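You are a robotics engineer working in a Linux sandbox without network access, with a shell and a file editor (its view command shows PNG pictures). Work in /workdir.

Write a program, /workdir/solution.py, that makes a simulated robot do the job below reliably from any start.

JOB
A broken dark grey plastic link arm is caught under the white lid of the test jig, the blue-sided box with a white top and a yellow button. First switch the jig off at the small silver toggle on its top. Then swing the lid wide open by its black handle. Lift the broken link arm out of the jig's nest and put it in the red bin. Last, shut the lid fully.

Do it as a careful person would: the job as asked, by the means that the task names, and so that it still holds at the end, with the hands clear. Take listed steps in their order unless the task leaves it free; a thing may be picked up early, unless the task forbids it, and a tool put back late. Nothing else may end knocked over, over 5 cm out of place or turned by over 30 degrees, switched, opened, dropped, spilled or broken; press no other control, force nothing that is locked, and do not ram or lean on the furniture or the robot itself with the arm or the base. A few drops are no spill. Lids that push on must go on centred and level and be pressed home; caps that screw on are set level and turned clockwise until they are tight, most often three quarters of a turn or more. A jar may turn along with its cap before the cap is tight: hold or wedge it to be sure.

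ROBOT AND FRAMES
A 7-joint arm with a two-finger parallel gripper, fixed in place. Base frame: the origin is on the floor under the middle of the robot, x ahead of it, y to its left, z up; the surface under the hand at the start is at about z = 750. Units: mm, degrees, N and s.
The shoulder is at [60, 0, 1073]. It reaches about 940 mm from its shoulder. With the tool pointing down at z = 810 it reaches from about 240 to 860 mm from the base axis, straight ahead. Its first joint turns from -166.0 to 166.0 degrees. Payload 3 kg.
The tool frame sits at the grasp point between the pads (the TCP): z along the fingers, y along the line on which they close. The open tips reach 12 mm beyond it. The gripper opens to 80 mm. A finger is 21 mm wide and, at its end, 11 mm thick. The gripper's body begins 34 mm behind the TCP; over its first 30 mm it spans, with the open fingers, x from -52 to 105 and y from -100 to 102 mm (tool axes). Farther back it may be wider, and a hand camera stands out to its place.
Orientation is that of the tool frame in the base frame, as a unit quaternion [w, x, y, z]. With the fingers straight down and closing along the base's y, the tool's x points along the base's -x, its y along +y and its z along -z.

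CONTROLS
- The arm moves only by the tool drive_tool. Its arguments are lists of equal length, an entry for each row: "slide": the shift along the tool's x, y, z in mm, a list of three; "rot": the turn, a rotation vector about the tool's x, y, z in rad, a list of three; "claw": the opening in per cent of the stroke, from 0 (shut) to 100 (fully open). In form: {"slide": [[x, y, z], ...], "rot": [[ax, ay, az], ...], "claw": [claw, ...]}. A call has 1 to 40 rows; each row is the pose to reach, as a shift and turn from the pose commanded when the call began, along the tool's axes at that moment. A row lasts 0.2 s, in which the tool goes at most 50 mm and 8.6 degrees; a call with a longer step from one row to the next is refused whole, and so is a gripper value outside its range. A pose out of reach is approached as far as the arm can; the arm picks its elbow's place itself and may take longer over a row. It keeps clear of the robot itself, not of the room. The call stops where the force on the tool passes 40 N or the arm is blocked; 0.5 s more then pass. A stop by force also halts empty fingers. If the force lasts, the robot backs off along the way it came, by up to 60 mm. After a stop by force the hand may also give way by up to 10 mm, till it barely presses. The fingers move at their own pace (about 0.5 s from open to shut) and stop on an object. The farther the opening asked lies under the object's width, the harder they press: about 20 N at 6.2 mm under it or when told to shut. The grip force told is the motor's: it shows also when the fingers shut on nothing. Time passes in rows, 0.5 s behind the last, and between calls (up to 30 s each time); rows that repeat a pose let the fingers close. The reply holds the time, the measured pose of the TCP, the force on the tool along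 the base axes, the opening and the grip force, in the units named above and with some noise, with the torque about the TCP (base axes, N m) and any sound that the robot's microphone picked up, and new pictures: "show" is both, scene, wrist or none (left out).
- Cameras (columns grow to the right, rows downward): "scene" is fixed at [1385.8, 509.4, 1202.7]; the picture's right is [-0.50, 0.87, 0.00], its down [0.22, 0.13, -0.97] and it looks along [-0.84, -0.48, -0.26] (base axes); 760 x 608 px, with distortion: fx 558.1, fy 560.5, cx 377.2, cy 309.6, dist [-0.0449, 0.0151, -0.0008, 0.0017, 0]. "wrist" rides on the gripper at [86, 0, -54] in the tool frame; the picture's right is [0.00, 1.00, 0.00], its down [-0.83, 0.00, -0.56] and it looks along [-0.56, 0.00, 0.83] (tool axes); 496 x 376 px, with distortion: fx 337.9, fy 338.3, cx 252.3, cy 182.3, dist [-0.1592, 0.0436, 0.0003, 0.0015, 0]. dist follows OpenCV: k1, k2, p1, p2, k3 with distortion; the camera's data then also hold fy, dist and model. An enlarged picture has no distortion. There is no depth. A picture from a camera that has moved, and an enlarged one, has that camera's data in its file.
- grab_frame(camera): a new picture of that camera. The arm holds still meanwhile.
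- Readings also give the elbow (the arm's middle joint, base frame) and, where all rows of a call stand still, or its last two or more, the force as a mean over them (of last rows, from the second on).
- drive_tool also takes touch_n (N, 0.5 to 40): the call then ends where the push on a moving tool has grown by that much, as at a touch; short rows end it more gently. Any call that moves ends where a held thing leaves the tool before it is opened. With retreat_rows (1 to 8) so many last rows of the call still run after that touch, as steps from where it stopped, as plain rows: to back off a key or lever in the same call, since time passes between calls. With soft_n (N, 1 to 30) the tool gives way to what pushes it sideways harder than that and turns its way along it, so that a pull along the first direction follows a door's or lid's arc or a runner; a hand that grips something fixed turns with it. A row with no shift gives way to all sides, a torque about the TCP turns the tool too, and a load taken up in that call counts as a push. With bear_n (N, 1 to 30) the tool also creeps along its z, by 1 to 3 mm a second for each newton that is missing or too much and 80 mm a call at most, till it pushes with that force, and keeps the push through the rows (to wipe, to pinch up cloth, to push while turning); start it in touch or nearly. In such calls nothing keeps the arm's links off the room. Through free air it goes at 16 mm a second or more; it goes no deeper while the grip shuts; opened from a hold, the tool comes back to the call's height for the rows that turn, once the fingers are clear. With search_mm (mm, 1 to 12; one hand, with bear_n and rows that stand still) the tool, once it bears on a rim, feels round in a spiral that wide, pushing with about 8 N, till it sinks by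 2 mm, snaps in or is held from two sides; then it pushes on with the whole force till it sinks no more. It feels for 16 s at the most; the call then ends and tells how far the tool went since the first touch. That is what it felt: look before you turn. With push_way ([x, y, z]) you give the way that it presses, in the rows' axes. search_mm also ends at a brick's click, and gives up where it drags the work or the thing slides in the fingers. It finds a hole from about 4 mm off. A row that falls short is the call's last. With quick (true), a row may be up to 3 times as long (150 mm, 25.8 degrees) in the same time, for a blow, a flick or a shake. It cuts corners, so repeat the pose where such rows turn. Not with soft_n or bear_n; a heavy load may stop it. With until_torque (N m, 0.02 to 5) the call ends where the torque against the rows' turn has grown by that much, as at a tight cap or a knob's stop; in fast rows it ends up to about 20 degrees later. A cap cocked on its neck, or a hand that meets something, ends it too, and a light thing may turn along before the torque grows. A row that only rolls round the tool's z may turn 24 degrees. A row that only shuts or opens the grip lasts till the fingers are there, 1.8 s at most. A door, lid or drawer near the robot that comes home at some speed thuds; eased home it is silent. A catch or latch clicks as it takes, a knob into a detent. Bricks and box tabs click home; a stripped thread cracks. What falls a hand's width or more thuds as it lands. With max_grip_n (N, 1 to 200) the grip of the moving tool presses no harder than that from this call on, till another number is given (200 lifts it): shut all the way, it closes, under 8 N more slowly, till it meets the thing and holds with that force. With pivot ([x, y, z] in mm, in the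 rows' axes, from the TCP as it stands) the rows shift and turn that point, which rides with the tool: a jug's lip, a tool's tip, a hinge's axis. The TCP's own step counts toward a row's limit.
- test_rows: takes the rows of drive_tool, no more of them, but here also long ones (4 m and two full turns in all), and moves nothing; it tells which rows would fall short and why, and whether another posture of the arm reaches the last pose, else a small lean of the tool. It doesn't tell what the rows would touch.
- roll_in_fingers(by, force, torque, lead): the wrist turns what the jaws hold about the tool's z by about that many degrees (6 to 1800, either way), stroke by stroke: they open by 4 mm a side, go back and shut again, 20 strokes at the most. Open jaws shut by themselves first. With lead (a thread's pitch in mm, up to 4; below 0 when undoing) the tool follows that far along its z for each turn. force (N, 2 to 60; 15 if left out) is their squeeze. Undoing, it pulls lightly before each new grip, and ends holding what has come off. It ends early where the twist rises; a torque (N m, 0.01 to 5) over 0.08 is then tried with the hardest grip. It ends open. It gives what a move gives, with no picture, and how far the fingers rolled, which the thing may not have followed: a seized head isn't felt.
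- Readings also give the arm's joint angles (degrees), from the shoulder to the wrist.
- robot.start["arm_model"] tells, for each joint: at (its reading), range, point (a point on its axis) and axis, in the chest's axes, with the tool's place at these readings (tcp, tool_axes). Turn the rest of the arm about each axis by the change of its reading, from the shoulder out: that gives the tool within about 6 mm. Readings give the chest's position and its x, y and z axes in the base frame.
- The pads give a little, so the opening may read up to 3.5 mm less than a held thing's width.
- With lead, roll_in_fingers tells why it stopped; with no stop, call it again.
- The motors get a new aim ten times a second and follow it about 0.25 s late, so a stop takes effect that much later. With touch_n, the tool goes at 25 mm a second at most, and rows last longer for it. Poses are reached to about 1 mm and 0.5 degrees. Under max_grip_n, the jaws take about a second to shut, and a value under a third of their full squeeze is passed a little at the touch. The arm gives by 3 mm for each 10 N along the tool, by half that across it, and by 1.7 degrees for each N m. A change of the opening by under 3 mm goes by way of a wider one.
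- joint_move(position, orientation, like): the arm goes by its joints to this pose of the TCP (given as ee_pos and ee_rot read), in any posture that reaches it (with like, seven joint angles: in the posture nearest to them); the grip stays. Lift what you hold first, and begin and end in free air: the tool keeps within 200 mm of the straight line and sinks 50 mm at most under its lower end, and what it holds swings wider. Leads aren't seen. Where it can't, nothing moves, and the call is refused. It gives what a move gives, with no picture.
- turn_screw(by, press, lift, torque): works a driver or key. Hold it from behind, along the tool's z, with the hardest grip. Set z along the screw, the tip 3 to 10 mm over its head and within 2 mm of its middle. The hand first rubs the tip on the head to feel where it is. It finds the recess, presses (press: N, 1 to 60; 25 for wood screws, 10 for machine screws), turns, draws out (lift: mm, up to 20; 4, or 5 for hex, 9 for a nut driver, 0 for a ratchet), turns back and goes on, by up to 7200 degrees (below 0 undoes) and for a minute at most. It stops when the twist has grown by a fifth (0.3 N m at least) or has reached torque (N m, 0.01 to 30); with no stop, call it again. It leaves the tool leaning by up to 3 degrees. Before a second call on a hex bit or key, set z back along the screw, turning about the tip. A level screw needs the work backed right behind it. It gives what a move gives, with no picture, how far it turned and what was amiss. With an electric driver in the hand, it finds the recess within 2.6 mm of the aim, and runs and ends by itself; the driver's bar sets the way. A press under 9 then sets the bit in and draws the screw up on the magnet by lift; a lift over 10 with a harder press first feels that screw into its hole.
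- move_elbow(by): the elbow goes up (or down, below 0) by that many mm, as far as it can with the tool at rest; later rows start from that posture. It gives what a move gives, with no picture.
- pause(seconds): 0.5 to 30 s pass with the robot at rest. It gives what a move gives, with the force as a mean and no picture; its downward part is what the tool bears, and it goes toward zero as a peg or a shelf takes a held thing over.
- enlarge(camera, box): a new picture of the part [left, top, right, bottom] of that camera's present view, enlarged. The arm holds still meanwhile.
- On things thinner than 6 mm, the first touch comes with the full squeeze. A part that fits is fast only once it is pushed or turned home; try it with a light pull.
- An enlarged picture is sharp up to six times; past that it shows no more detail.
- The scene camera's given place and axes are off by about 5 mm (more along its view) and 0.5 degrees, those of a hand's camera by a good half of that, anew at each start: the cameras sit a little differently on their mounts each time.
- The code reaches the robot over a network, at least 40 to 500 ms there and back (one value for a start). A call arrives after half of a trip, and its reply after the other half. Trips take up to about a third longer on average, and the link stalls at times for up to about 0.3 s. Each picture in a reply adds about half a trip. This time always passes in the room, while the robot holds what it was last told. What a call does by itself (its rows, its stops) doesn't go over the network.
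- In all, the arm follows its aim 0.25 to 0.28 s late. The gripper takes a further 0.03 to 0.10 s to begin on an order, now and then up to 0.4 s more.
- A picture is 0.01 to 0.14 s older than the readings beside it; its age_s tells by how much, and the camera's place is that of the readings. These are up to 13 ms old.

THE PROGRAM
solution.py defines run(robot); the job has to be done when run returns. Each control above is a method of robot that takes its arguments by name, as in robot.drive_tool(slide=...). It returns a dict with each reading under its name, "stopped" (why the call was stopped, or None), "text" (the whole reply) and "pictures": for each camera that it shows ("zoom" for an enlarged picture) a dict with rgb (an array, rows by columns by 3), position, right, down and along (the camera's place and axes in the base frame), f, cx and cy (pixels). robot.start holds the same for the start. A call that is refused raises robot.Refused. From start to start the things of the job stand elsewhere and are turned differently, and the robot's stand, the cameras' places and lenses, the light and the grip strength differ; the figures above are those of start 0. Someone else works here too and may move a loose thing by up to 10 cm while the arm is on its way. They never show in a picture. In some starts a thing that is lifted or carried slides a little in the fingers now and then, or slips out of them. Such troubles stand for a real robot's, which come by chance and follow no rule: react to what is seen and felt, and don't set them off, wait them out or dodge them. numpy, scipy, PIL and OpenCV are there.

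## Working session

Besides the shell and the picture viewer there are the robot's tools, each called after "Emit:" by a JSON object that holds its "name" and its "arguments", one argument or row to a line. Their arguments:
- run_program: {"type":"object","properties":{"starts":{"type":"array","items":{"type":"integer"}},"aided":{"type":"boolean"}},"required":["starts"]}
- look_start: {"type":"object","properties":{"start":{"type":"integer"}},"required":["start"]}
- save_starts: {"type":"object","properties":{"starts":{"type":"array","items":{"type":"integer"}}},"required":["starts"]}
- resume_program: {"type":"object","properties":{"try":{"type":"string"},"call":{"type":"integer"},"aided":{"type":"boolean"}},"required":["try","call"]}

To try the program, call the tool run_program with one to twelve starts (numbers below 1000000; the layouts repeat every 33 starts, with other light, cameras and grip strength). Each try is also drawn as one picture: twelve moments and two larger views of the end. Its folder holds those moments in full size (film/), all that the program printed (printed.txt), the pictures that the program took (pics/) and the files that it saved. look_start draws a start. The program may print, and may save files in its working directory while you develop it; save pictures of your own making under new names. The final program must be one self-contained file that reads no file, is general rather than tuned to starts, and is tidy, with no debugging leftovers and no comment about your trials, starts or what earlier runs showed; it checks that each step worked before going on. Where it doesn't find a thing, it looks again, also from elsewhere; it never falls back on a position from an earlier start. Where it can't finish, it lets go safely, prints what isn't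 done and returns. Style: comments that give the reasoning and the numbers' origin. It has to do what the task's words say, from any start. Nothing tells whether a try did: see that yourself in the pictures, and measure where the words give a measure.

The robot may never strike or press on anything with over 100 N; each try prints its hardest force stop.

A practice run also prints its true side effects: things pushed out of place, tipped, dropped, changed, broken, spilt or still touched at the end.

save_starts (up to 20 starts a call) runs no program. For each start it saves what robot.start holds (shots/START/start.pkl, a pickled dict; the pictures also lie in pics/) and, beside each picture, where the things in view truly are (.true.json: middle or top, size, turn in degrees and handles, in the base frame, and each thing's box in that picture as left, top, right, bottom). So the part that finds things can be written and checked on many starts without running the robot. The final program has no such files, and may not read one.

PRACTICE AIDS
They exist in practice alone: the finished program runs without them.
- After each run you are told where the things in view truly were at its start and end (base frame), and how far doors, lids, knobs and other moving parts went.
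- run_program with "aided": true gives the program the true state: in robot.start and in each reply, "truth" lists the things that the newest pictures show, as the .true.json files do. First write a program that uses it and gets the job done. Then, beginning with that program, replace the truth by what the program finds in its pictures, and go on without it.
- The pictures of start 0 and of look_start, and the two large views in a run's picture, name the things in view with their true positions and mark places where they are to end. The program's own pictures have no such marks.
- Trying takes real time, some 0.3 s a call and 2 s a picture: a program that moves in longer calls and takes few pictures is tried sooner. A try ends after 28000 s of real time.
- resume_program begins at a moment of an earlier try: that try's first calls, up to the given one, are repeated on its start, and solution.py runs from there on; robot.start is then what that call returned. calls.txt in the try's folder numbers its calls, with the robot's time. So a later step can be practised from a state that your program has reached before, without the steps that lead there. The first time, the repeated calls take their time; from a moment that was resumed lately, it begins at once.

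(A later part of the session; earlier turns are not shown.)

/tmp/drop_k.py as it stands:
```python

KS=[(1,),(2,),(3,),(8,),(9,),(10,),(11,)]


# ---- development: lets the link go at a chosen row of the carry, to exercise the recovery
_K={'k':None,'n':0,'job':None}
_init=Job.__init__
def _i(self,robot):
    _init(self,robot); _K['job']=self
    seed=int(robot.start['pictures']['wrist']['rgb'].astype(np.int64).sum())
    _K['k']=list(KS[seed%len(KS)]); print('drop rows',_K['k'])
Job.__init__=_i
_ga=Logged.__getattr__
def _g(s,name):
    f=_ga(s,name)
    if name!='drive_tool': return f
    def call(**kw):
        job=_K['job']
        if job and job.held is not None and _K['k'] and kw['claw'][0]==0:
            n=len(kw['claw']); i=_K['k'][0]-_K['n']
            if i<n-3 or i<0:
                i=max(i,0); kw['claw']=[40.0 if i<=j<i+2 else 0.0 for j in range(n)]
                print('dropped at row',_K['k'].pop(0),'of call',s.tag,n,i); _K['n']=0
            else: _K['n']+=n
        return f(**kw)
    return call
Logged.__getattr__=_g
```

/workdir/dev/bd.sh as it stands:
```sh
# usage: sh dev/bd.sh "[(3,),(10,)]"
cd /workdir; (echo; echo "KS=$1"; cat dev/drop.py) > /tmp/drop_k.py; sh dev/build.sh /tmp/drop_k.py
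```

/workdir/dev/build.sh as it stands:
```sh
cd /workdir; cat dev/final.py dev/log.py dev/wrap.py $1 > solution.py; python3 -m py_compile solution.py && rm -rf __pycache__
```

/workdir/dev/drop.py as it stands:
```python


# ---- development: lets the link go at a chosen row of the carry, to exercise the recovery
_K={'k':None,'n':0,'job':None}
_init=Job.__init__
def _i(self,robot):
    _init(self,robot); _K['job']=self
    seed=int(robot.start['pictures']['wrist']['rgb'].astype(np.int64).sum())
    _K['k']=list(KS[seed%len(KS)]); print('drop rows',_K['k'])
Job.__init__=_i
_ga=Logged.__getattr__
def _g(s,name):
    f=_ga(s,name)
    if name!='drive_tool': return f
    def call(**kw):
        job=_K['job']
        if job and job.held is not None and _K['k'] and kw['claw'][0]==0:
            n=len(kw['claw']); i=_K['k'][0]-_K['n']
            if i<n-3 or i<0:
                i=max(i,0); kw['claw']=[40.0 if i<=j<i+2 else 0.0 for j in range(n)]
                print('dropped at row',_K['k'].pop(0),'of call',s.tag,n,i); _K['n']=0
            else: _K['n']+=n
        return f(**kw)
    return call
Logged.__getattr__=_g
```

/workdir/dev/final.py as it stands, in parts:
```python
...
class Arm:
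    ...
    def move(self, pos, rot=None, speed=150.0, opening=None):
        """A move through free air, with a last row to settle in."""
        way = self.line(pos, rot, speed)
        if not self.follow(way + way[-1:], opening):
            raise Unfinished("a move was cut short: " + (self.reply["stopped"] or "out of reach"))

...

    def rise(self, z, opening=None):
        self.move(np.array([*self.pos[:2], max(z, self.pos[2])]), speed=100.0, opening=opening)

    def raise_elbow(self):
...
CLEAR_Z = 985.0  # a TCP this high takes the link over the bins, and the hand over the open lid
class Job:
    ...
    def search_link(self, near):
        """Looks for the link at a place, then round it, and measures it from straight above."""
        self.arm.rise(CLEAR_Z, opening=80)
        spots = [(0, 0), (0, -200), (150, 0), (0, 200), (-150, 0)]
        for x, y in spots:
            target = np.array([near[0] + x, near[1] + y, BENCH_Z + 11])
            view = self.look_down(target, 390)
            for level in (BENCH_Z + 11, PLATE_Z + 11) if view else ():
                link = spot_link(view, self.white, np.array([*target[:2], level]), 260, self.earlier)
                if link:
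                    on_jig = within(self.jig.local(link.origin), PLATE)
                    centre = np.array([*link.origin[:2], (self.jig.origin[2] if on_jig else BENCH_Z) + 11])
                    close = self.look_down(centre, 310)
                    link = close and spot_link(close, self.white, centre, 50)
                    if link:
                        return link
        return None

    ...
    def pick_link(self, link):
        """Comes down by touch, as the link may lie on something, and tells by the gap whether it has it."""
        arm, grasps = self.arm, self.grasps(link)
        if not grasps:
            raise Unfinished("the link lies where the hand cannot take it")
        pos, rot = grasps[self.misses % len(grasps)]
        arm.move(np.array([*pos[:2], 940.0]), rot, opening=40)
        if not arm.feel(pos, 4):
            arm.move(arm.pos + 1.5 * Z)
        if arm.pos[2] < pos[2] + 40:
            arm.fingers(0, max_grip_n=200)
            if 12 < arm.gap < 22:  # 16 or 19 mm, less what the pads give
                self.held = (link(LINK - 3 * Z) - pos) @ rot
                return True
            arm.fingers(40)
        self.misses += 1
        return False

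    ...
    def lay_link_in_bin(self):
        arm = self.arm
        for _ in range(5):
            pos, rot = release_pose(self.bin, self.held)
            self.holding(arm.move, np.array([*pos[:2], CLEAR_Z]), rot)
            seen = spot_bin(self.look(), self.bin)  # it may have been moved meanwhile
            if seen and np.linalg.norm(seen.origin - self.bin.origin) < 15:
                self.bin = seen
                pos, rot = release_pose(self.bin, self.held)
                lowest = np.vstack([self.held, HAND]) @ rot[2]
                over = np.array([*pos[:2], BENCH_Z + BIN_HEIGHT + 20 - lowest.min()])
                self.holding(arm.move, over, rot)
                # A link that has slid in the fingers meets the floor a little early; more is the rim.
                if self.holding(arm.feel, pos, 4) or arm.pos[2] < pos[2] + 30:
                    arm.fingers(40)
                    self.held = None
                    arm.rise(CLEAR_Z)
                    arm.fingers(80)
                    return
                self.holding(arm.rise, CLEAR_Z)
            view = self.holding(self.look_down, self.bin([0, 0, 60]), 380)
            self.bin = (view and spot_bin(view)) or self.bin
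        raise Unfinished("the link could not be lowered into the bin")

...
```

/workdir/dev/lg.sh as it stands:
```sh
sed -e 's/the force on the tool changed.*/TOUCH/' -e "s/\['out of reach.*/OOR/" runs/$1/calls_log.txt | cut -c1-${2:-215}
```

View /workdir/dev/t.jpg

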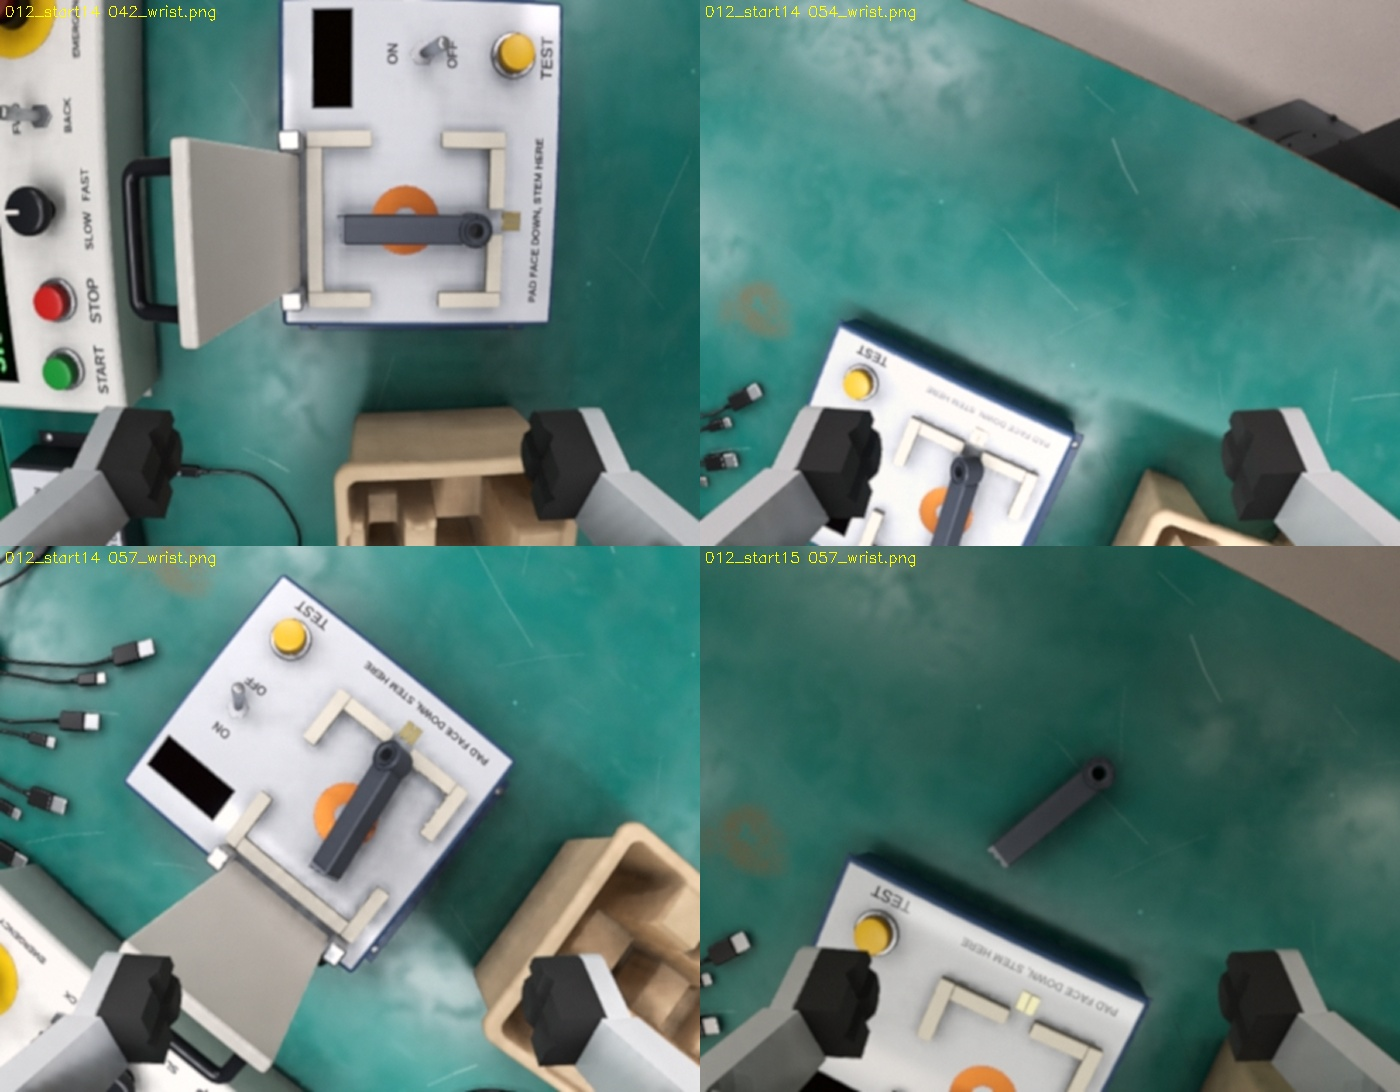

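```bash
cd /workdir && python3 - <<'EOF'
p='dev/final.py'; s=open(p).read()
def rep(a,b,n=1):
    global s
    assert s.count(a)==n,(a,s.count(a))
    s=s.replace(a,b)
rep('''            if 12 < arm.gap < 22:  # 16 or 19 mm, less what the pads give
''','''            if 12 < arm.gap < 27:  # 16 or 19 mm, or 25 over its corners, less what the pads give
''')
rep('''        self.arm.rise(CLEAR_Z, opening=80)
        spots''','''        self.arm.rise(CLEAR_Z)
        spots''')
rep('''        arm.rise(CLEAR_Z, opening=80)


def run''','''        arm.rise(CLEAR_Z)


def run''')
rep('''    def rise(self, z, opening=None):
        self.move(np.array([*self.pos[:2], max(z, self.pos[2])]), speed=100.0, opening=opening)
''','''    def rise(self, z):
        self.move(np.array([*self.pos[:2], max(z, self.pos[2])]), speed=100.0)
''')
open(p,'w').write(s)
EOF
sh dev/bd.sh "[(20,),(25,),(30,),(40,),(55,),(65,),(73,),(75,),(77,),(79,),(81,)]"
```

```text
(no output)
```

Emit:
{"name": "run_program", "arguments": {
  "starts": [18,19,20,21,22,23],
  "aided": true
}}

```text
start 18: the program ran to its end; ended at 198 s after 78 calls; force stops 0; side effects: none; picture: runs/013_start18/film.png
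truly, at the start (base frame, mm): pad tester switch middle [594.0, -528.0, 799.0], turned to 22.0 degrees (shut -22.0, open 22.0); tester lid middle [610.0, -425.0, 814.0], turned to 11.8 degrees (shut 0.0, open 105.0); broken link arm middle [593.0, -420.0, 793.0], turned 0.0 degrees; reject bin middle [788.0, 426.0, 812.0], turned 176.0 degrees
truly, at the end (base frame, mm): pad tester switch middle [582.0, -528.0, 799.0], turned to -22.0 degrees (shut -22.0, open 22.0); tester lid middle [608.0, -425.0, 801.0], turned to -0.0 degrees (shut 0.0, open 105.0); broken link arm middle [799.0, 475.0, 762.0], turned -55.0 degrees; reject bin middle [788.0, 426.0, 813.0], turned 176.0 degrees; test button middle [530.0, -528.0, 794.0], slid to -0.0 (shut 0.0, open 4.0); wide cable end middle [607.0, -634.0, 754.0], turned 141.0 degrees; small cable end middle [644.0, -650.0, 753.0], turned 131.0 degrees; wide cable end middle [675.0, -637.0, 754.0], turned 125.0 degrees; empty pulp tray middle [565.0, -180.0, 801.0], turned -88.0 degrees; loose lead end middle [655.0, -686.0, 754.0]; speed dial middle [828.0, -435.0, 825.0], turned to 0.0 degrees (shut -120.0, open 120.0); small cable end middle [707.0, -655.0, 753.0], turned 115.0 degrees; direction switch middle [834.0, -492.0, 824.0], turned to 22.0 degrees (shut -22.0, open 22.0); wide cable end middle [740.0, -621.0, 754.0], turned 111.0 degrees; loose lead end middle [674.0, -693.0, 754.0]; stop button middle [825.0, -378.0, 819.0], slid to -0.0 (shut 0.0, open 4.0)
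truly, parts that move: pad tester switch turns from -22 (shut) to 22 (open) degrees: 22 at the start, -22 to 22 on the way, -22 at the end; tester lid turns from 0 (shut) to 105 (open) degrees: 11.8 at the start, -0 to 104.9 on the way, -0 at the end; check scale tare button slides from 0 (shut) to 2 (open) mm: -0 at the start, -0 to -0 on the way, -0 at the end; swivel collar turns from -90 (shut) to 90 (open) degrees: -0 at the start, -0 to -0 on the way, -0 at the end; start button slides from 0 (shut) to 4 (open) mm: -0 at the start, -0 to -0 on the way, -0 at the end; test button slides from 0 (shut) to 4 (open) mm: -0 at the start, -0 to -0 on the way, -0 at the end; speed dial turns from -120 (shut) to 120 (open) degrees: 0 at the start, 0 to 0 on the way, 0 at the end; stop button slides from 0 (shut) to 4 (open) mm: -0 at the start, -0 to -0 on the way, -0 at the end
drop rows [55]
dropped at row 55 of call carry_link 38 23
raise carry_link Slipped() [362. 176. 985.] 97.8
Done: the jig is off, the link is in the red bin and the lid is shut.

start 19: the program ran to its end; ended at 114 s after 49 calls; force stops 0; side effects: none; picture: runs/013_start19/film.png
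truly, at the start (base frame, mm): pad tester switch middle [594.0, -578.0, 799.0], turned to 22.0 degrees (shut -22.0, open 22.0); tester lid middle [610.0, -475.0, 814.0], turned to 11.8 degrees (shut 0.0, open 105.0); broken link arm middle [593.0, -470.0, 793.0], turned 0.0 degrees; reject bin middle [802.0, 403.0, 812.0], turned 11.0 degrees; empty pulp tray middle [565.0, -230.0, 801.0], turned -88.0 degrees; check scale tare button middle [499.0, -30.0, 769.0], slid to -0.0 (shut 0.0, open 2.0); swivel collar middle [845.0, -52.0, 894.0], turned to -0.0 degrees (shut -90.0, open 90.0)
truly, at the end (base frame, mm): pad tester switch middle [582.0, -578.0, 799.0], turned to -22.0 degrees (shut -22.0, open 22.0); tester lid middle [686.0, -475.0, 860.0], turned to 102.8 degrees (shut 0.0, open 105.0); broken link arm middle [342.0, 21.0, 758.0], turned 0.0 degrees; reject bin middle [802.0, 403.0, 812.0], turned 11.0 degrees; check scale tare button middle [499.0, -30.0, 769.0], slid to -0.0 (shut 0.0, open 2.0); check scale middle [585.0, 25.0, 759.0], turned -90.0 degrees; lot card block middle [545.0, 198.0, 756.0], turned 0.0 degrees; rubber stamp middle [650.0, 180.0, 789.0], turned -90.0 degrees; empty pulp tray middle [565.0, -230.0, 801.0], turned -88.0 degrees
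truly, parts that move: pad tester switch turns from -22 (shut) to 22 (open) degrees: 22 at the start, -22 to 22 on the way, -22 at the end; tester lid turns from 0 (shut) to 105 (open) degrees: 11.8 at the start, 11.7 to 102.9 on the way, 102.8 at the end; check scale tare button slides from 0 (shut) to 2 (open) mm: -0 at the start, -0 to -0 on the way, -0 at the end; swivel collar turns from -90 (shut) to 90 (open) degrees: -0 at the start, -0 to -0 on the way, -0 at the end; lead tester switch turns from -22 (shut) to 22 (open) degrees: -22 at the start, -22 to -22 on the way, -22 at the end; speed dial turns from -120 (shut) to 120 (open) degrees: 0 at the start, 0 to 0 on the way, 0 at the end; stop button slides from 0 (shut) to 4 (open) mm: -0 at the start, -0 to -0 on the way, -0 at the end; direction switch turns from -22 (shut) to 22 (open) degrees: 22 at the start, 22 to 22 on the way, 22 at the end
drop rows [30]
dropped at row 30 of call carry_link 37 0
raise carry_link Slipped() [368. 167. 985.] 96.2
Stopped: a move was cut short: out of reach. Not done: put the link in the red bin, shut the lid.

start 20: the program ran to its end; ended at 226 s after 78 calls; force stops 0; side effects: none; picture: runs/013_start20/film.png
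truly, at the start (base frame, mm): pad tester switch middle [594.0, -578.0, 799.0], turned to 22.0 degrees (shut -22.0, open 22.0); tester lid middle [610.0, -475.0, 814.0], turned to 11.8 degrees (shut 0.0, open 105.0); broken link arm middle [593.0, -470.0, 793.0], turned 0.0 degrees; reject bin middle [809.0, 332.0, 812.0], turned 0.0 degrees; check scale tare button middle [499.0, -30.0, 769.0], slid to -0.0 (shut 0.0, open 2.0); lot card block middle [545.0, 198.0, 756.0], turned 0.0 degrees; check scale middle [585.0, 25.0, 759.0], turned -90.0 degrees; rubber stamp middle [650.0, 180.0, 789.0], turned -90.0 degrees
truly, at the end (base frame, mm): pad tester switch middle [582.0, -578.0, 799.0], turned to -22.0 degrees (shut -22.0, open 22.0); tester lid middle [608.0, -475.0, 801.0], turned to -0.0 degrees (shut 0.0, open 105.0); broken link arm middle [821.0, 400.0, 762.0], turned 155.0 degrees; reject bin middle [809.0, 332.0, 813.0], turned 0.0 degrees; test button middle [530.0, -578.0, 794.0], slid to -0.0 (shut 0.0, open 4.0); wide cable end middle [607.0, -684.0, 754.0], turned 141.0 degrees; small cable end middle [644.0, -700.0, 753.0], turned 131.0 degrees; wide cable end middle [675.0, -687.0, 754.0], turned 125.0 degrees; empty pulp tray middle [565.0, -230.0, 801.0], turned -88.0 degrees; loose lead end middle [655.0, -736.0, 754.0]; speed dial middle [828.0, -485.0, 825.0], turned to 0.0 degrees (shut -120.0, open 120.0); small cable end middle [707.0, -705.0, 753.0], turned 115.0 degrees; wide cable end middle [740.0, -671.0, 754.0], turned 111.0 degrees; direction switch middle [834.0, -542.0, 824.0], turned to 22.0 degrees (shut -22.0, open 22.0); loose lead end middle [674.0, -743.0, 754.0]; stop button middle [825.0, -428.0, 819.0], slid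 to -0.0 (shut 0.0, open 4.0)
truly, parts that move: pad tester switch turns from -22 (shut) to 22 (open) degrees: 22 at the start, -22 to 22 on the way, -22 at the end; tester lid turns from 0 (shut) to 105 (open) degrees: 11.8 at the start, -0 to 102.1 on the way, -0 at the end; check scale tare button slides from 0 (shut) to 2 (open) mm: -0 at the start, -0 to -0 on the way, -0 at the end; swivel collar turns from -90 (shut) to 90 (open) degrees: -0 at the start, -0 to -0 on the way, -0 at the end; lead tester switch turns from -22 (shut) to 22 (open) degrees: -22 at the start, -22 to -22 on the way, -22 at the end; test button slides from 0 (shut) to 4 (open) mm: -0 at the start, -0 to -0 on the way, -0 at the end; speed dial turns from -120 (shut) to 120 (open) degrees: 0 at the start, 0 to 0 on the way, 0 at the end; stop button slides from 0 (shut) to 4 (open) mm: -0 at the start, -0 to -0 on the way, -0 at the end
drop rows [20]
dropped at row 20 of call carry_link 17 5
raise carry_link Slipped() [385.  -7. 920.] 104.4
Done: the jig is off, the link is in the red bin and the lid is shut.

start 21: the program ran to its end; ended at 191 s after 78 calls; force stops 0; side effects: none; picture: runs/013_start21/film.png
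truly, at the start (base frame, mm): pad tester switch middle [594.0, -578.0, 799.0], turned to 22.0 degrees (shut -22.0, open 22.0); tester lid middle [610.0, -475.0, 814.0], turned to 11.8 degrees (shut 0.0, open 105.0); broken link arm middle [593.0, -470.0, 793.0], turned 0.0 degrees; reject bin middle [815.0, 359.0, 812.0], turned 15.0 degrees
truly, at the end (base frame, mm): pad tester switch middle [582.0, -578.0, 799.0], turned to -22.0 degrees (shut -22.0, open 22.0); tester lid middle [608.0, -475.0, 801.0], turned to -0.0 degrees (shut 0.0, open 105.0); reject bin middle [815.0, 359.0, 813.0], turned 15.0 degrees; test button middle [530.0, -578.0, 794.0], slid to -0.0 (shut 0.0, open 4.0); wide cable end middle [607.0, -684.0, 754.0], turned 141.0 degrees; small cable end middle [644.0, -700.0, 753.0], turned 131.0 degrees; wide cable end middle [675.0, -687.0, 754.0], turned 125.0 degrees; empty pulp tray middle [565.0, -230.0, 801.0], turned -88.0 degrees; loose lead end middle [654.0, -736.0, 754.0]; speed dial middle [828.0, -485.0, 825.0], turned to 0.0 degrees (shut -120.0, open 120.0); small cable end middle [707.0, -705.0, 753.0], turned 115.0 degrees; direction switch middle [834.0, -542.0, 824.0], turned to 22.0 degrees (shut -22.0, open 22.0); wide cable end middle [740.0, -671.0, 754.0], turned 111.0 degrees; loose lead end middle [674.0, -744.0, 754.0]; stop button middle [825.0, -428.0, 819.0], slid to -0.0 (shut 0.0, open 4.0); emergency stop knob middle [845.0, -608.0, 840.0], slid to 0.0 (shut 0.0, open 8.0)
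truly, parts that move: pad tester switch turns from -22 (shut) to 22 (open) degrees: 22 at the start, -22 to 22 on the way, -22 at the end; tester lid turns from 0 (shut) to 105 (open) degrees: 11.8 at the start, -0 to 104.5 on the way, -0 at the end; check scale tare button slides from 0 (shut) to 2 (open) mm: -0 at the start, -0 to -0 on the way, -0 at the end; swivel collar turns from -90 (shut) to 90 (open) degrees: -0 at the start, -0 to -0 on the way, -0 at the end; lead tester switch turns from -22 (shut) to 22 (open) degrees: -22 at the start, -22 to -22 on the way, -22 at the end; test button slides from 0 (shut) to 4 (open) mm: -0 at the start, -0 to -0 on the way, -0 at the end; speed dial turns from -120 (shut) to 120 (open) degrees: 0 at the start, 0 to 0 on the way, 0 at the end; stop button slides from 0 (shut) to 4 (open) mm: -0 at the start, -0 to -0 on the way, -0 at the end
drop rows [20]
dropped at row 20 of call carry_link 17 5
raise carry_link Slipped() [385.   4. 920.] 91.9
raise lay_link_in_bin Slipped() [834. 364. 974.] 143.3
Done: the jig is off, the link is in the red bin and the lid is shut.

start 22: the program ran to its end; ended at 294 s after 107 calls; force stops 0; side effects: none; picture: runs/013_start22/film.png
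truly, at the start (base frame, mm): pad tester switch middle [594.0, -578.0, 799.0], turned to 22.0 degrees (shut -22.0, open 22.0); tester lid middle [610.0, -475.0, 814.0], turned to 11.8 degrees (shut 0.0, open 105.0); broken link arm middle [593.0, -470.0, 793.0], turned 0.0 degrees; reject bin middle [840.0, 353.0, 812.0], turned 38.0 degrees; empty pulp tray middle [565.0, -230.0, 801.0], turned -88.0 degrees
truly, at the end (base frame, mm): tester lid middle [684.0, -475.0, 860.0], turned to 101.7 degrees (shut 0.0, open 105.0); broken link arm middle [677.0, 240.0, 759.0], turned 14.0 degrees; reject bin middle [840.0, 353.0, 812.0], turned 38.0 degrees; ink pad middle [615.0, 320.0, 758.0], turned -90.0 degrees; rubber stamp middle [650.0, 179.0, 789.0], turned -90.0 degrees; lot card block middle [545.0, 198.0, 756.0], turned 0.0 degrees; link bin middle [818.0, 120.0, 812.0], turned -90.0 degrees; link arm middle [828.0, 155.0, 762.0], turned 0.0 degrees; link arm middle [828.0, 120.0, 762.0], turned 2.0 degrees; link arm middle [828.0, 85.0, 762.0], turned 4.0 degrees; check scale middle [585.0, 25.0, 759.0], turned -90.0 degrees; swivel collar middle [845.0, -53.0, 894.0], turned to -0.0 degrees (shut -90.0, open 90.0)
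truly, parts that move: pad tester switch turns from -22 (shut) to 22 (open) degrees: 22 at the start, -22 to 22 on the way, -22 at the end; tester lid turns from 0 (shut) to 105 (open) degrees: 11.8 at the start, 11.5 to 101.7 on the way, 101.7 at the end; check scale tare button slides from 0 (shut) to 2 (open) mm: -0 at the start, -0 to -0 on the way, -0 at the end; swivel collar turns from -90 (shut) to 90 (open) degrees: -0 at the start, -0 to -0 on the way, -0 at the end; test button slides from 0 (shut) to 4 (open) mm: -0 at the start, -0 to -0 on the way, -0 at the end; speed dial turns from -120 (shut) to 120 (open) degrees: 0 at the start, 0 to 0 on the way, 0 at the end; stop button slides from 0 (shut) to 4 (open) mm: -0 at the start, -0 to -0 on the way, -0 at the end; direction switch turns from -22 (shut) to 22 (open) degrees: 22 at the start, 22 to 22 on the way, 22 at the end
drop rows [77]
dropped at row 77 of call lay_link_in_bin 19 9
raise lay_link_in_bin Slipped() [835. 390. 985.] 99.0
Stopped: the link could not be brought to the bin. Not done: put the link in the red bin, shut the lid.

start 23: the program ran to its end; ended at 149 s after 61 calls; force stops 0; side effects: none; picture: runs/013_start23/film.png
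truly, at the start (base frame, mm): pad tester switch middle [594.0, -578.0, 799.0], turned to 22.0 degrees (shut -22.0, open 22.0); tester lid middle [610.0, -475.0, 814.0], turned to 11.8 degrees (shut 0.0, open 105.0); broken link arm middle [593.0, -470.0, 793.0], turned 0.0 degrees; reject bin middle [819.0, 374.0, 812.0], turned 20.0 degrees; check scale tare button middle [499.0, -30.0, 769.0], slid to -0.0 (shut 0.0, open 2.0); empty pulp tray middle [565.0, -230.0, 801.0], turned -88.0 degrees; check scale middle [585.0, 25.0, 759.0], turned -90.0 degrees; swivel collar middle [845.0, -53.0, 894.0], turned to -0.0 degrees (shut -90.0, open 90.0); link arm middle [745.0, -50.0, 758.0], turned -78.0 degrees; rubber stamp middle [650.0, 180.0, 789.0], turned -90.0 degrees
truly, at the end (base frame, mm): pad tester switch middle [582.0, -578.0, 799.0], turned to -22.0 degrees (shut -22.0, open 22.0); tester lid middle [686.0, -475.0, 859.0], turned to 102.9 degrees (shut 0.0, open 105.0); broken link arm middle [357.0, 88.0, 759.0], turned -7.0 degrees; reject bin middle [819.0, 374.0, 812.0], turned 20.0 degrees; check scale tare button middle [499.0, -30.0, 769.0], slid to -0.0 (shut 0.0, open 2.0); lot card block middle [545.0, 198.0, 756.0], turned 0.0 degrees; check scale middle [585.0, 25.0, 759.0], turned -90.0 degrees; rubber stamp middle [650.0, 180.0, 789.0], turned -90.0 degrees; ink pad middle [615.0, 320.0, 758.0], turned -90.0 degrees
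truly, parts that move: pad tester switch turns from -22 (shut) to 22 (open) degrees: 22 at the start, -22 to 22 on the way, -22 at the end; tester lid turns from 0 (shut) to 105 (open) degrees: 11.8 at the start, 11.8 to 103 on the way, 102.9 at the end; check scale tare button slides from 0 (shut) to 2 (open) mm: -0 at the start, -0 to -0 on the way, -0 at the end; swivel collar turns from -90 (shut) to 90 (open) degrees: -0 at the start, -0 to -0 on the way, -0 at the end; lead tester switch turns from -22 (shut) to 22 (open) degrees: -22 at the start, -22 to -22 on the way, -22 at the end; speed dial turns from -120 (shut) to 120 (open) degrees: 0 at the start, 0 to 0 on the way, 0 at the end; stop button slides from 0 (shut) to 4 (open) mm: -0 at the start, -0 to -0 on the way, -0 at the end; direction switch turns from -22 (shut) to 22 (open) degrees: 22 at the start, 22 to 22 on the way, 22 at the end
drop rows [79]
raise carry_link Slipped() [ 386. -195.  921.] 88.8
dropped at row 79 of call carry_link 37 14
raise carry_link Slipped() [374. 155. 985.] 130.2
Stopped: a move was cut short: out of reach. Not done: put the link in the red bin, shut the lid.
```

```bash
cd /workdir && for s in 19 23; do echo == $s; sh dev/lg.sh 013_start$s 230 | sed -n '/raise carry_link/,$p' | cut -c1-230 | tail -22; grep -o "out of reach.*" runs/013_start$s/calls_log.txt | cut -c1-300; done; echo == 22;  sh dev/lg.sh 013_start22 170 | sed -n '/raise lay_link/,$p' | grep -v picture | head -36
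```

```text
== 19
  # raise carry_link Slipped()
97.2 search_link 2  [367.0, 165.9, 985.3] F [0.0, -0.6, -0.6] gap 0.1 23.4 j [44, -29, -17, 161, -11, 48, -142]  
102.2 search_link 22  [354.0, 205.0, 1058.4] F [-0.1, -0.2, 0.8] gap 80.3 0.1 j [30, -24, 18, 145, -23, 76, -54]  
  picture 10 search_link wrist [('switch', -22.0, '', ''), ('er lid', 102.8, '', ''), ('nk arm', [342.0, 21.0, 758.0], 0.0, 0), ('ct bin', [802.0, 403.0, 812.0], 11.0, 0)]
106.2 search_link 9  [345.5, 62.6, 978.8] F [0.0, -0.7, -0.4] gap 80.3 0.1 j [19, -27, 9, 161, -26, 68, -43]  
  picture 11 search_link wrist [('switch', -22.0, '', ''), ('er lid', 102.8, '', ''), ('nk arm', [342.0, 21.0, 758.0], 0.0, 0), ('ct bin', [802.0, 403.0, 812.0], 11.0, 0)]
  # search_link -> ([343.0, 22.1, 761.0], 0.0) lid 103.5 jig ([670.8, -474.4, 785.4], -0.2) bin ([804.5, 404.5, 750.0], 10.7)
110.4 pick_link 26  [326.9, 38.1, 955.2] F [0.5, 0.5, 0.3] gap 40.1 0.0 j [60, -64, -51, 174, -64, 75, 26]  ["out of reach, approached as far as the arm can: row 15 (row 15: the arm would meet the robot's body; short by 2.0 mm and
  # raise pick_link Unfinished('a move was cut short: out of reach')
  # raise bin_link Unfinished('a move was cut short: out of reach')
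111.7 let_go 2  [326.9, 38.2, 955.0] F [-0.1, -0.3, -0.2] gap 43.8 0.0 j [60, -64, -51, 174, -63, 75, 26]  
113.3 let_go 5  [319.9, 49.0, 1003.3] F [-0.7, -0.3, 0.2] gap 43.8 0.0 j [62, -69, -42, 170, -54, 83, 25]  
114.2 let_go 2  [320.0, 48.8, 1003.2] F [-0.3, -1.0, 0.3] gap 43.8 0.0 j [62, -69, -42, 170, -54, 83, 25]  
  # let_go -> None lid 103.5 jig ([670.8, -474.4, 785.4], -0.2) bin ([804.5, 404.5, 750.0], 10.7)
out of reach, approached as far as the arm can: row 1']
out of reach, approached as far as the arm can: row 15 (row 15: the arm would meet the robot's body; short by 2.0 mm and 4.0 degrees)"]
out of reach')
out of reach')
== 23
111.2 pick_link 40 {'touch_n': 4} [389.4, -289.6, 771.2] F [0.3, 0.9, 0.1] gap 40.2 0.1 j [-25, 25, -24, 144, -75, -4, 102]  
112.6 pick_link 4 {'touch_n': 4} [389.3, -289.6, 767.4] F [0.1, -0.2, 0.7] gap 40.2 0.1 j [-23, 27, -26, 143, -77, -5, 104]  
113.8 pick_link 2 {'max_grip_n': 200} [389.2, -289.6, 767.4] F [-0.6, -0.5, 0.1] gap 15.8 22.3 j [-23, 27, -26, 143, -77, -5, 104]  
  # pick_link -> True lid 103.8 jig ([670.4, -473.8, 784.9], 0.2) bin ([820.1, 374.0, 750.0], 19.9)
115.9 carry_link 7  [389.2, -289.6, 827.6] F [1.0, 0.3, 0.1] gap 15.8 23.6 j [-38, 12, -9, 152, -54, 5, 78]  
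117.7 carry_link 6  [388.1, -289.1, 919.8] F [0.0, 0.6, 0.2] gap 15.8 23.2 j [-41, -6, -2, 156, -25, 18, 52]  
122.1 carry_link 19  [386.7, 7.4, 919.8] F [-0.1, 0.2, -0.2] gap 15.8 22.7 j [1, -23, 0, 168, -1, 34, 2]  
130.2 carry_link 37  [374.9, 154.6, 984.0] F [0.8, 0.1, 0.0] gap 0.1 18.3 j [46, -30, -21, 160, -14, 48, -139]  ['heard: thud']
  # raise carry_link Slipped()
131.2 search_link 2  [374.9, 154.6, 983.9] F [-0.3, 0.3, 0.2] gap 0.1 18.3 j [46, -30, -21, 160, -14, 48, -139]  
136.2 search_link 22  [364.0, 192.8, 1056.4] F [-0.2, 0.4, -0.2] gap 80.0 0.0 j [33, -22, 13, 145, -26, 76, -51]  
  picture 12 search_link wrist [('switch', -22.0, '', ''), ('er lid', 102.9, '', ''), ('nk arm', [357.0, 88.0, 759.0], -7.0, 90), ('ct bin', [819.0, 374.0, 812.0], 20.0, 0)]
139.5 search_link 5  [356.1, 128.4, 975.9] F [-0.2, 0.6, -0.3] gap 80.0 0.1 j [29, -21, 10, 156, -28, 66, -43]  
  picture 13 search_link wrist [('switch', -22.0, '', ''), ('er lid', 102.9, '', ''), ('nk arm', [357.0, 88.0, 759.0], -7.0, 90), ('ct bin', [819.0, 374.0, 812.0], 20.0, 0)]
  # search_link -> ([360.1, 89.2, 761.0], -7.0) lid 103.8 jig ([670.4, -473.8, 784.9], 0.2) bin ([820.1, 374.0, 750.0], 19.9)
145.2 pick_link 29  [337.3, 100.5, 944.7] F [-0.3, 0.1, -1.1] gap 40.3 0.1 j [63, -52, -48, 174, -63, 57, 58]  ["out of reach, approached as far as the arm can: row 22 (row 22: the arm would meet the robot's body; short by 3.0 mm 
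  # raise pick_link Unfinished('a move was cut short: out of reach')
  # raise bin_link Unfinished('a move was cut short: out of reach')
146.5 let_go 2  [337.3, 100.5, 944.8] F [0.4, 0.8, -0.6] gap 44.1 0.0 j [63, -52, -48, 174, -63, 57, 58]  
148.2 let_go 5  [326.4, 106.8, 991.9] F [0.7, 1.0, -1.4] gap 44.1 0.1 j [64, -61, -40, 172, -54, 67, 55]  
149.2 let_go 2  [326.5, 106.9, 991.8] F [-0.6, 0.3, -0.8] gap 44.1 0.0 j [64, -61, -40, 172, -54, 67, 55]  
  # let_go -> None lid 103.8 jig ([670.4, -473.8, 784.9], 0.2) bin ([820.1, 374.0, 750.0], 19.9)
out of reach, approached as far as the arm can: row 1']
out of reach, approached as far as the arm can: row 22 (row 22: the arm would meet the robot's body; short by 3.0 mm and 5.0 degrees)"]
out of reach')
out of reach')
== 22
  # raise lay_link_in_bin Slipped()
99.9 search_link 2  [834.5, 390.8, 985.1] F [0.5, 0.1, 0.3] gap 0.0 27.8 j [26, 56, -2, 53, 22, 46, -181]  
102.1 search_link 8  [795.7, 386.2, 1058.5] F [-0.6, 0.3, -0.2] gap 80.1 0.2 j [47, 42, -25, 75, 4, 35, -157]  
106.4 search_link 8  [796.0, 193.6, 1058.1] F [0.9, 0.6, 0.0] gap 80.1 0.0 j [45, 29, -33, 97, 4, 26, -157]  
110.7 search_link 8  [635.3, 242.2, 978.1] F [0.5, -0.3, -0.4] gap 80.1 0.0 j [70, 17, -48, 131, -13, 6, -142]  
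  # search_link -> ([677.0, 239.7, 761.0], 13.0) lid 102.0 jig ([668.5, -475.4, 785.3], -0.2) bin ([838.1, 354.1, 750.0], 38.2)
119.4 pick_link 39  [649.4, 233.4, 940.1] F [0.2, -0.3, 1.0] gap 39.9 0.1 j [78, 34, -58, 117, 44, 36, -20]  
126.3 pick_link 40 {'touch_n': 4} [649.9, 232.7, 820.8] F [0.1, 0.6, 0.6] gap 39.9 0.2 j [66, 44, -43, 114, 58, 27, -29] stopped in row 29: TOUCH
127.4 pick_link 2  [650.1, 234.2, 823.2] F [-0.1, -0.3, 0.4] gap 39.9 0.2 j [66, 44, -43, 114, 58, 27, -29]  
  # pick_link -> False lid 102.0 jig ([668.5, -475.4, 785.3], -0.2) bin ([838.1, 354.1, 750.0], 38.2)
130.0 search_link 10  [649.9, 233.5, 985.4] F [-0.2, 0.8, -0.3] gap 39.9 0.0 j [82, 30, -64, 116, 38, 40, -16]  
136.0 search_link 27  [669.3, 279.1, 1058.4] F [0.1, 0.7, 0.4] gap 80.0 0.0 j [71, 42, -54, 80, 0, 80, -78]  
139.0 search_link 4  [666.8, 279.1, 978.0] F [-0.3, 0.2, -0.2] gap 80.0 0.1 j [71, 46, -52, 86, 2, 71, -75]  
  # search_link -> ([676.1, 241.1, 761.0], 14.0) lid 102.0 jig ([668.5, -475.4, 785.3], -0.2) bin ([838.1, 354.1, 750.0], 38.2)
145.1 pick_link 26  [700.6, 247.2, 940.7] F [-0.1, -0.6, -0.6] gap 40.1 0.1 j [62, 45, -53, 91, 39, 64, -15]  
151.1 pick_link 40 {'touch_n': 4} [700.9, 247.3, 844.3] F [-1.5, 0.6, 1.3] gap 40.1 0.1 j [59, 53, -48, 92, 46, 56, -17] stopped in row 26: TOUCH
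152.2 pick_link 2  [699.8, 247.5, 845.3] F [-0.1, -0.9, 0.6] gap 40.1 0.1 j [60, 53, -48, 92, 46, 56, -18]  
  # pick_link -> False lid 102.0 jig ([668.5, -475.4, 785.3], -0.2) bin ([838.1, 354.1, 750.0], 38.2)
154.4 search_link 8  [700.8, 248.3, 985.7] F [-0.6, -0.3, -0.2] gap 40.1 0.1 j [63, 42, -55, 89, 36, 68, -13]  
160.2 search_link 26  [668.6, 280.4, 1058.2] F [0.2, -0.9, 0.7] gap 80.2 0.2 j [71, 41, -53, 80, -2, 80, -77]  
163.2 search_link 4  [666.4, 279.6, 978.6] F [-0.1, -0.6, -0.6] gap 80.2 0.1 j [71, 45, -51, 87, 0, 71, -75]  
  # search_link -> ([676.5, 241.6, 761.0], 14.0) lid 102.0 jig ([668.5, -475.4, 785.3], -0.2) bin ([838.1, 354.1, 750.0], 38.2)
169.3 pick_link 26  [676.2, 241.7, 940.3] F [0.1, -0.2, 0.3] gap 40.0 0.1 j [66, 42, -54, 98, 38, 61, -15]  
175.3 pick_link 40 {'touch_n': 4} [676.6, 242.4, 843.1] F [-0.9, 0.1, 1.2] gap 40.0 0.1 j [62, 50, -47, 98, 44, 53, -18] stopped in row 26: TOUCH
176.5 pick_link 2  [676.5, 242.3, 844.4] F [-0.6, -0.3, -0.7] gap 40.0 0.1 j [62, 49, -47, 98, 44, 53, -18]  
  # pick_link -> False lid 102.0 jig ([668.5, -475.4, 785.3], -0.2) bin ([838.1, 354.1, 750.0], 38.2)
178.9 search_link 9  [677.2, 241.8, 984.3] F [0.3, -0.4, 0.2] gap 40.0 0.0 j [66, 38, -55, 96, 34, 64, -12]  
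184.6 search_link 26  [669.3, 280.9, 1057.5] F [-0.2, 0.8, -0.5] gap 80.0 0.0 j [70, 41, -51, 80, -2, 80, -77]  
187.8 search_link 4  [666.4, 280.1, 978.1] F [0.0, 0.0, -0.3] gap 80.0 0.1 j [70, 44, -49, 86, 0, 71, -74]  
  # search_link -> ([677.4, 239.8, 761.0], 14.0) lid 102.0 jig ([668.5, -475.4, 785.3], -0.2) bin ([838.1, 354.1, 750.0], 38.2)
194.0 pick_link 26  [653.4, 234.1, 939.4] F [0.2, 1.0, -0.1] gap 40.1 0.1 j [70, 38, -55, 104, 36, 58, -15]  
200.4 pick_link 40 {'touch_n': 4} [653.1, 234.6, 830.8] F [-0.4, -0.3, -0.2] gap 40.1 0.2 j [63, 47, -46, 105, 44, 48, -19] stopped in row 28: TOUCH
201.5 pick_link 2  [653.3, 234.3, 832.4] F [-0.7, -0.1, -0.4] gap 40.1 0.0 j [63, 46, -46, 105, 44, 48, -19]  
  # pick_link -> False lid 102.0 jig ([668.5, -475.4, 785.3], -0.2) bin ([838.1, 354.1, 750.0], 38.2)
203.9 search_link 9  [653.1, 234.7, 985.8] F [0.2, -0.9, 0.7] gap 40.1 0.1 j [71, 34, -58, 103, 32, 62, -13]  
209.7 search_link 26  [669.6, 279.2, 1059.3] F [0.0, 0.2, -0.6] gap 79.8 0.0 j [69, 40, -50, 80, -3, 80, -76]  
```

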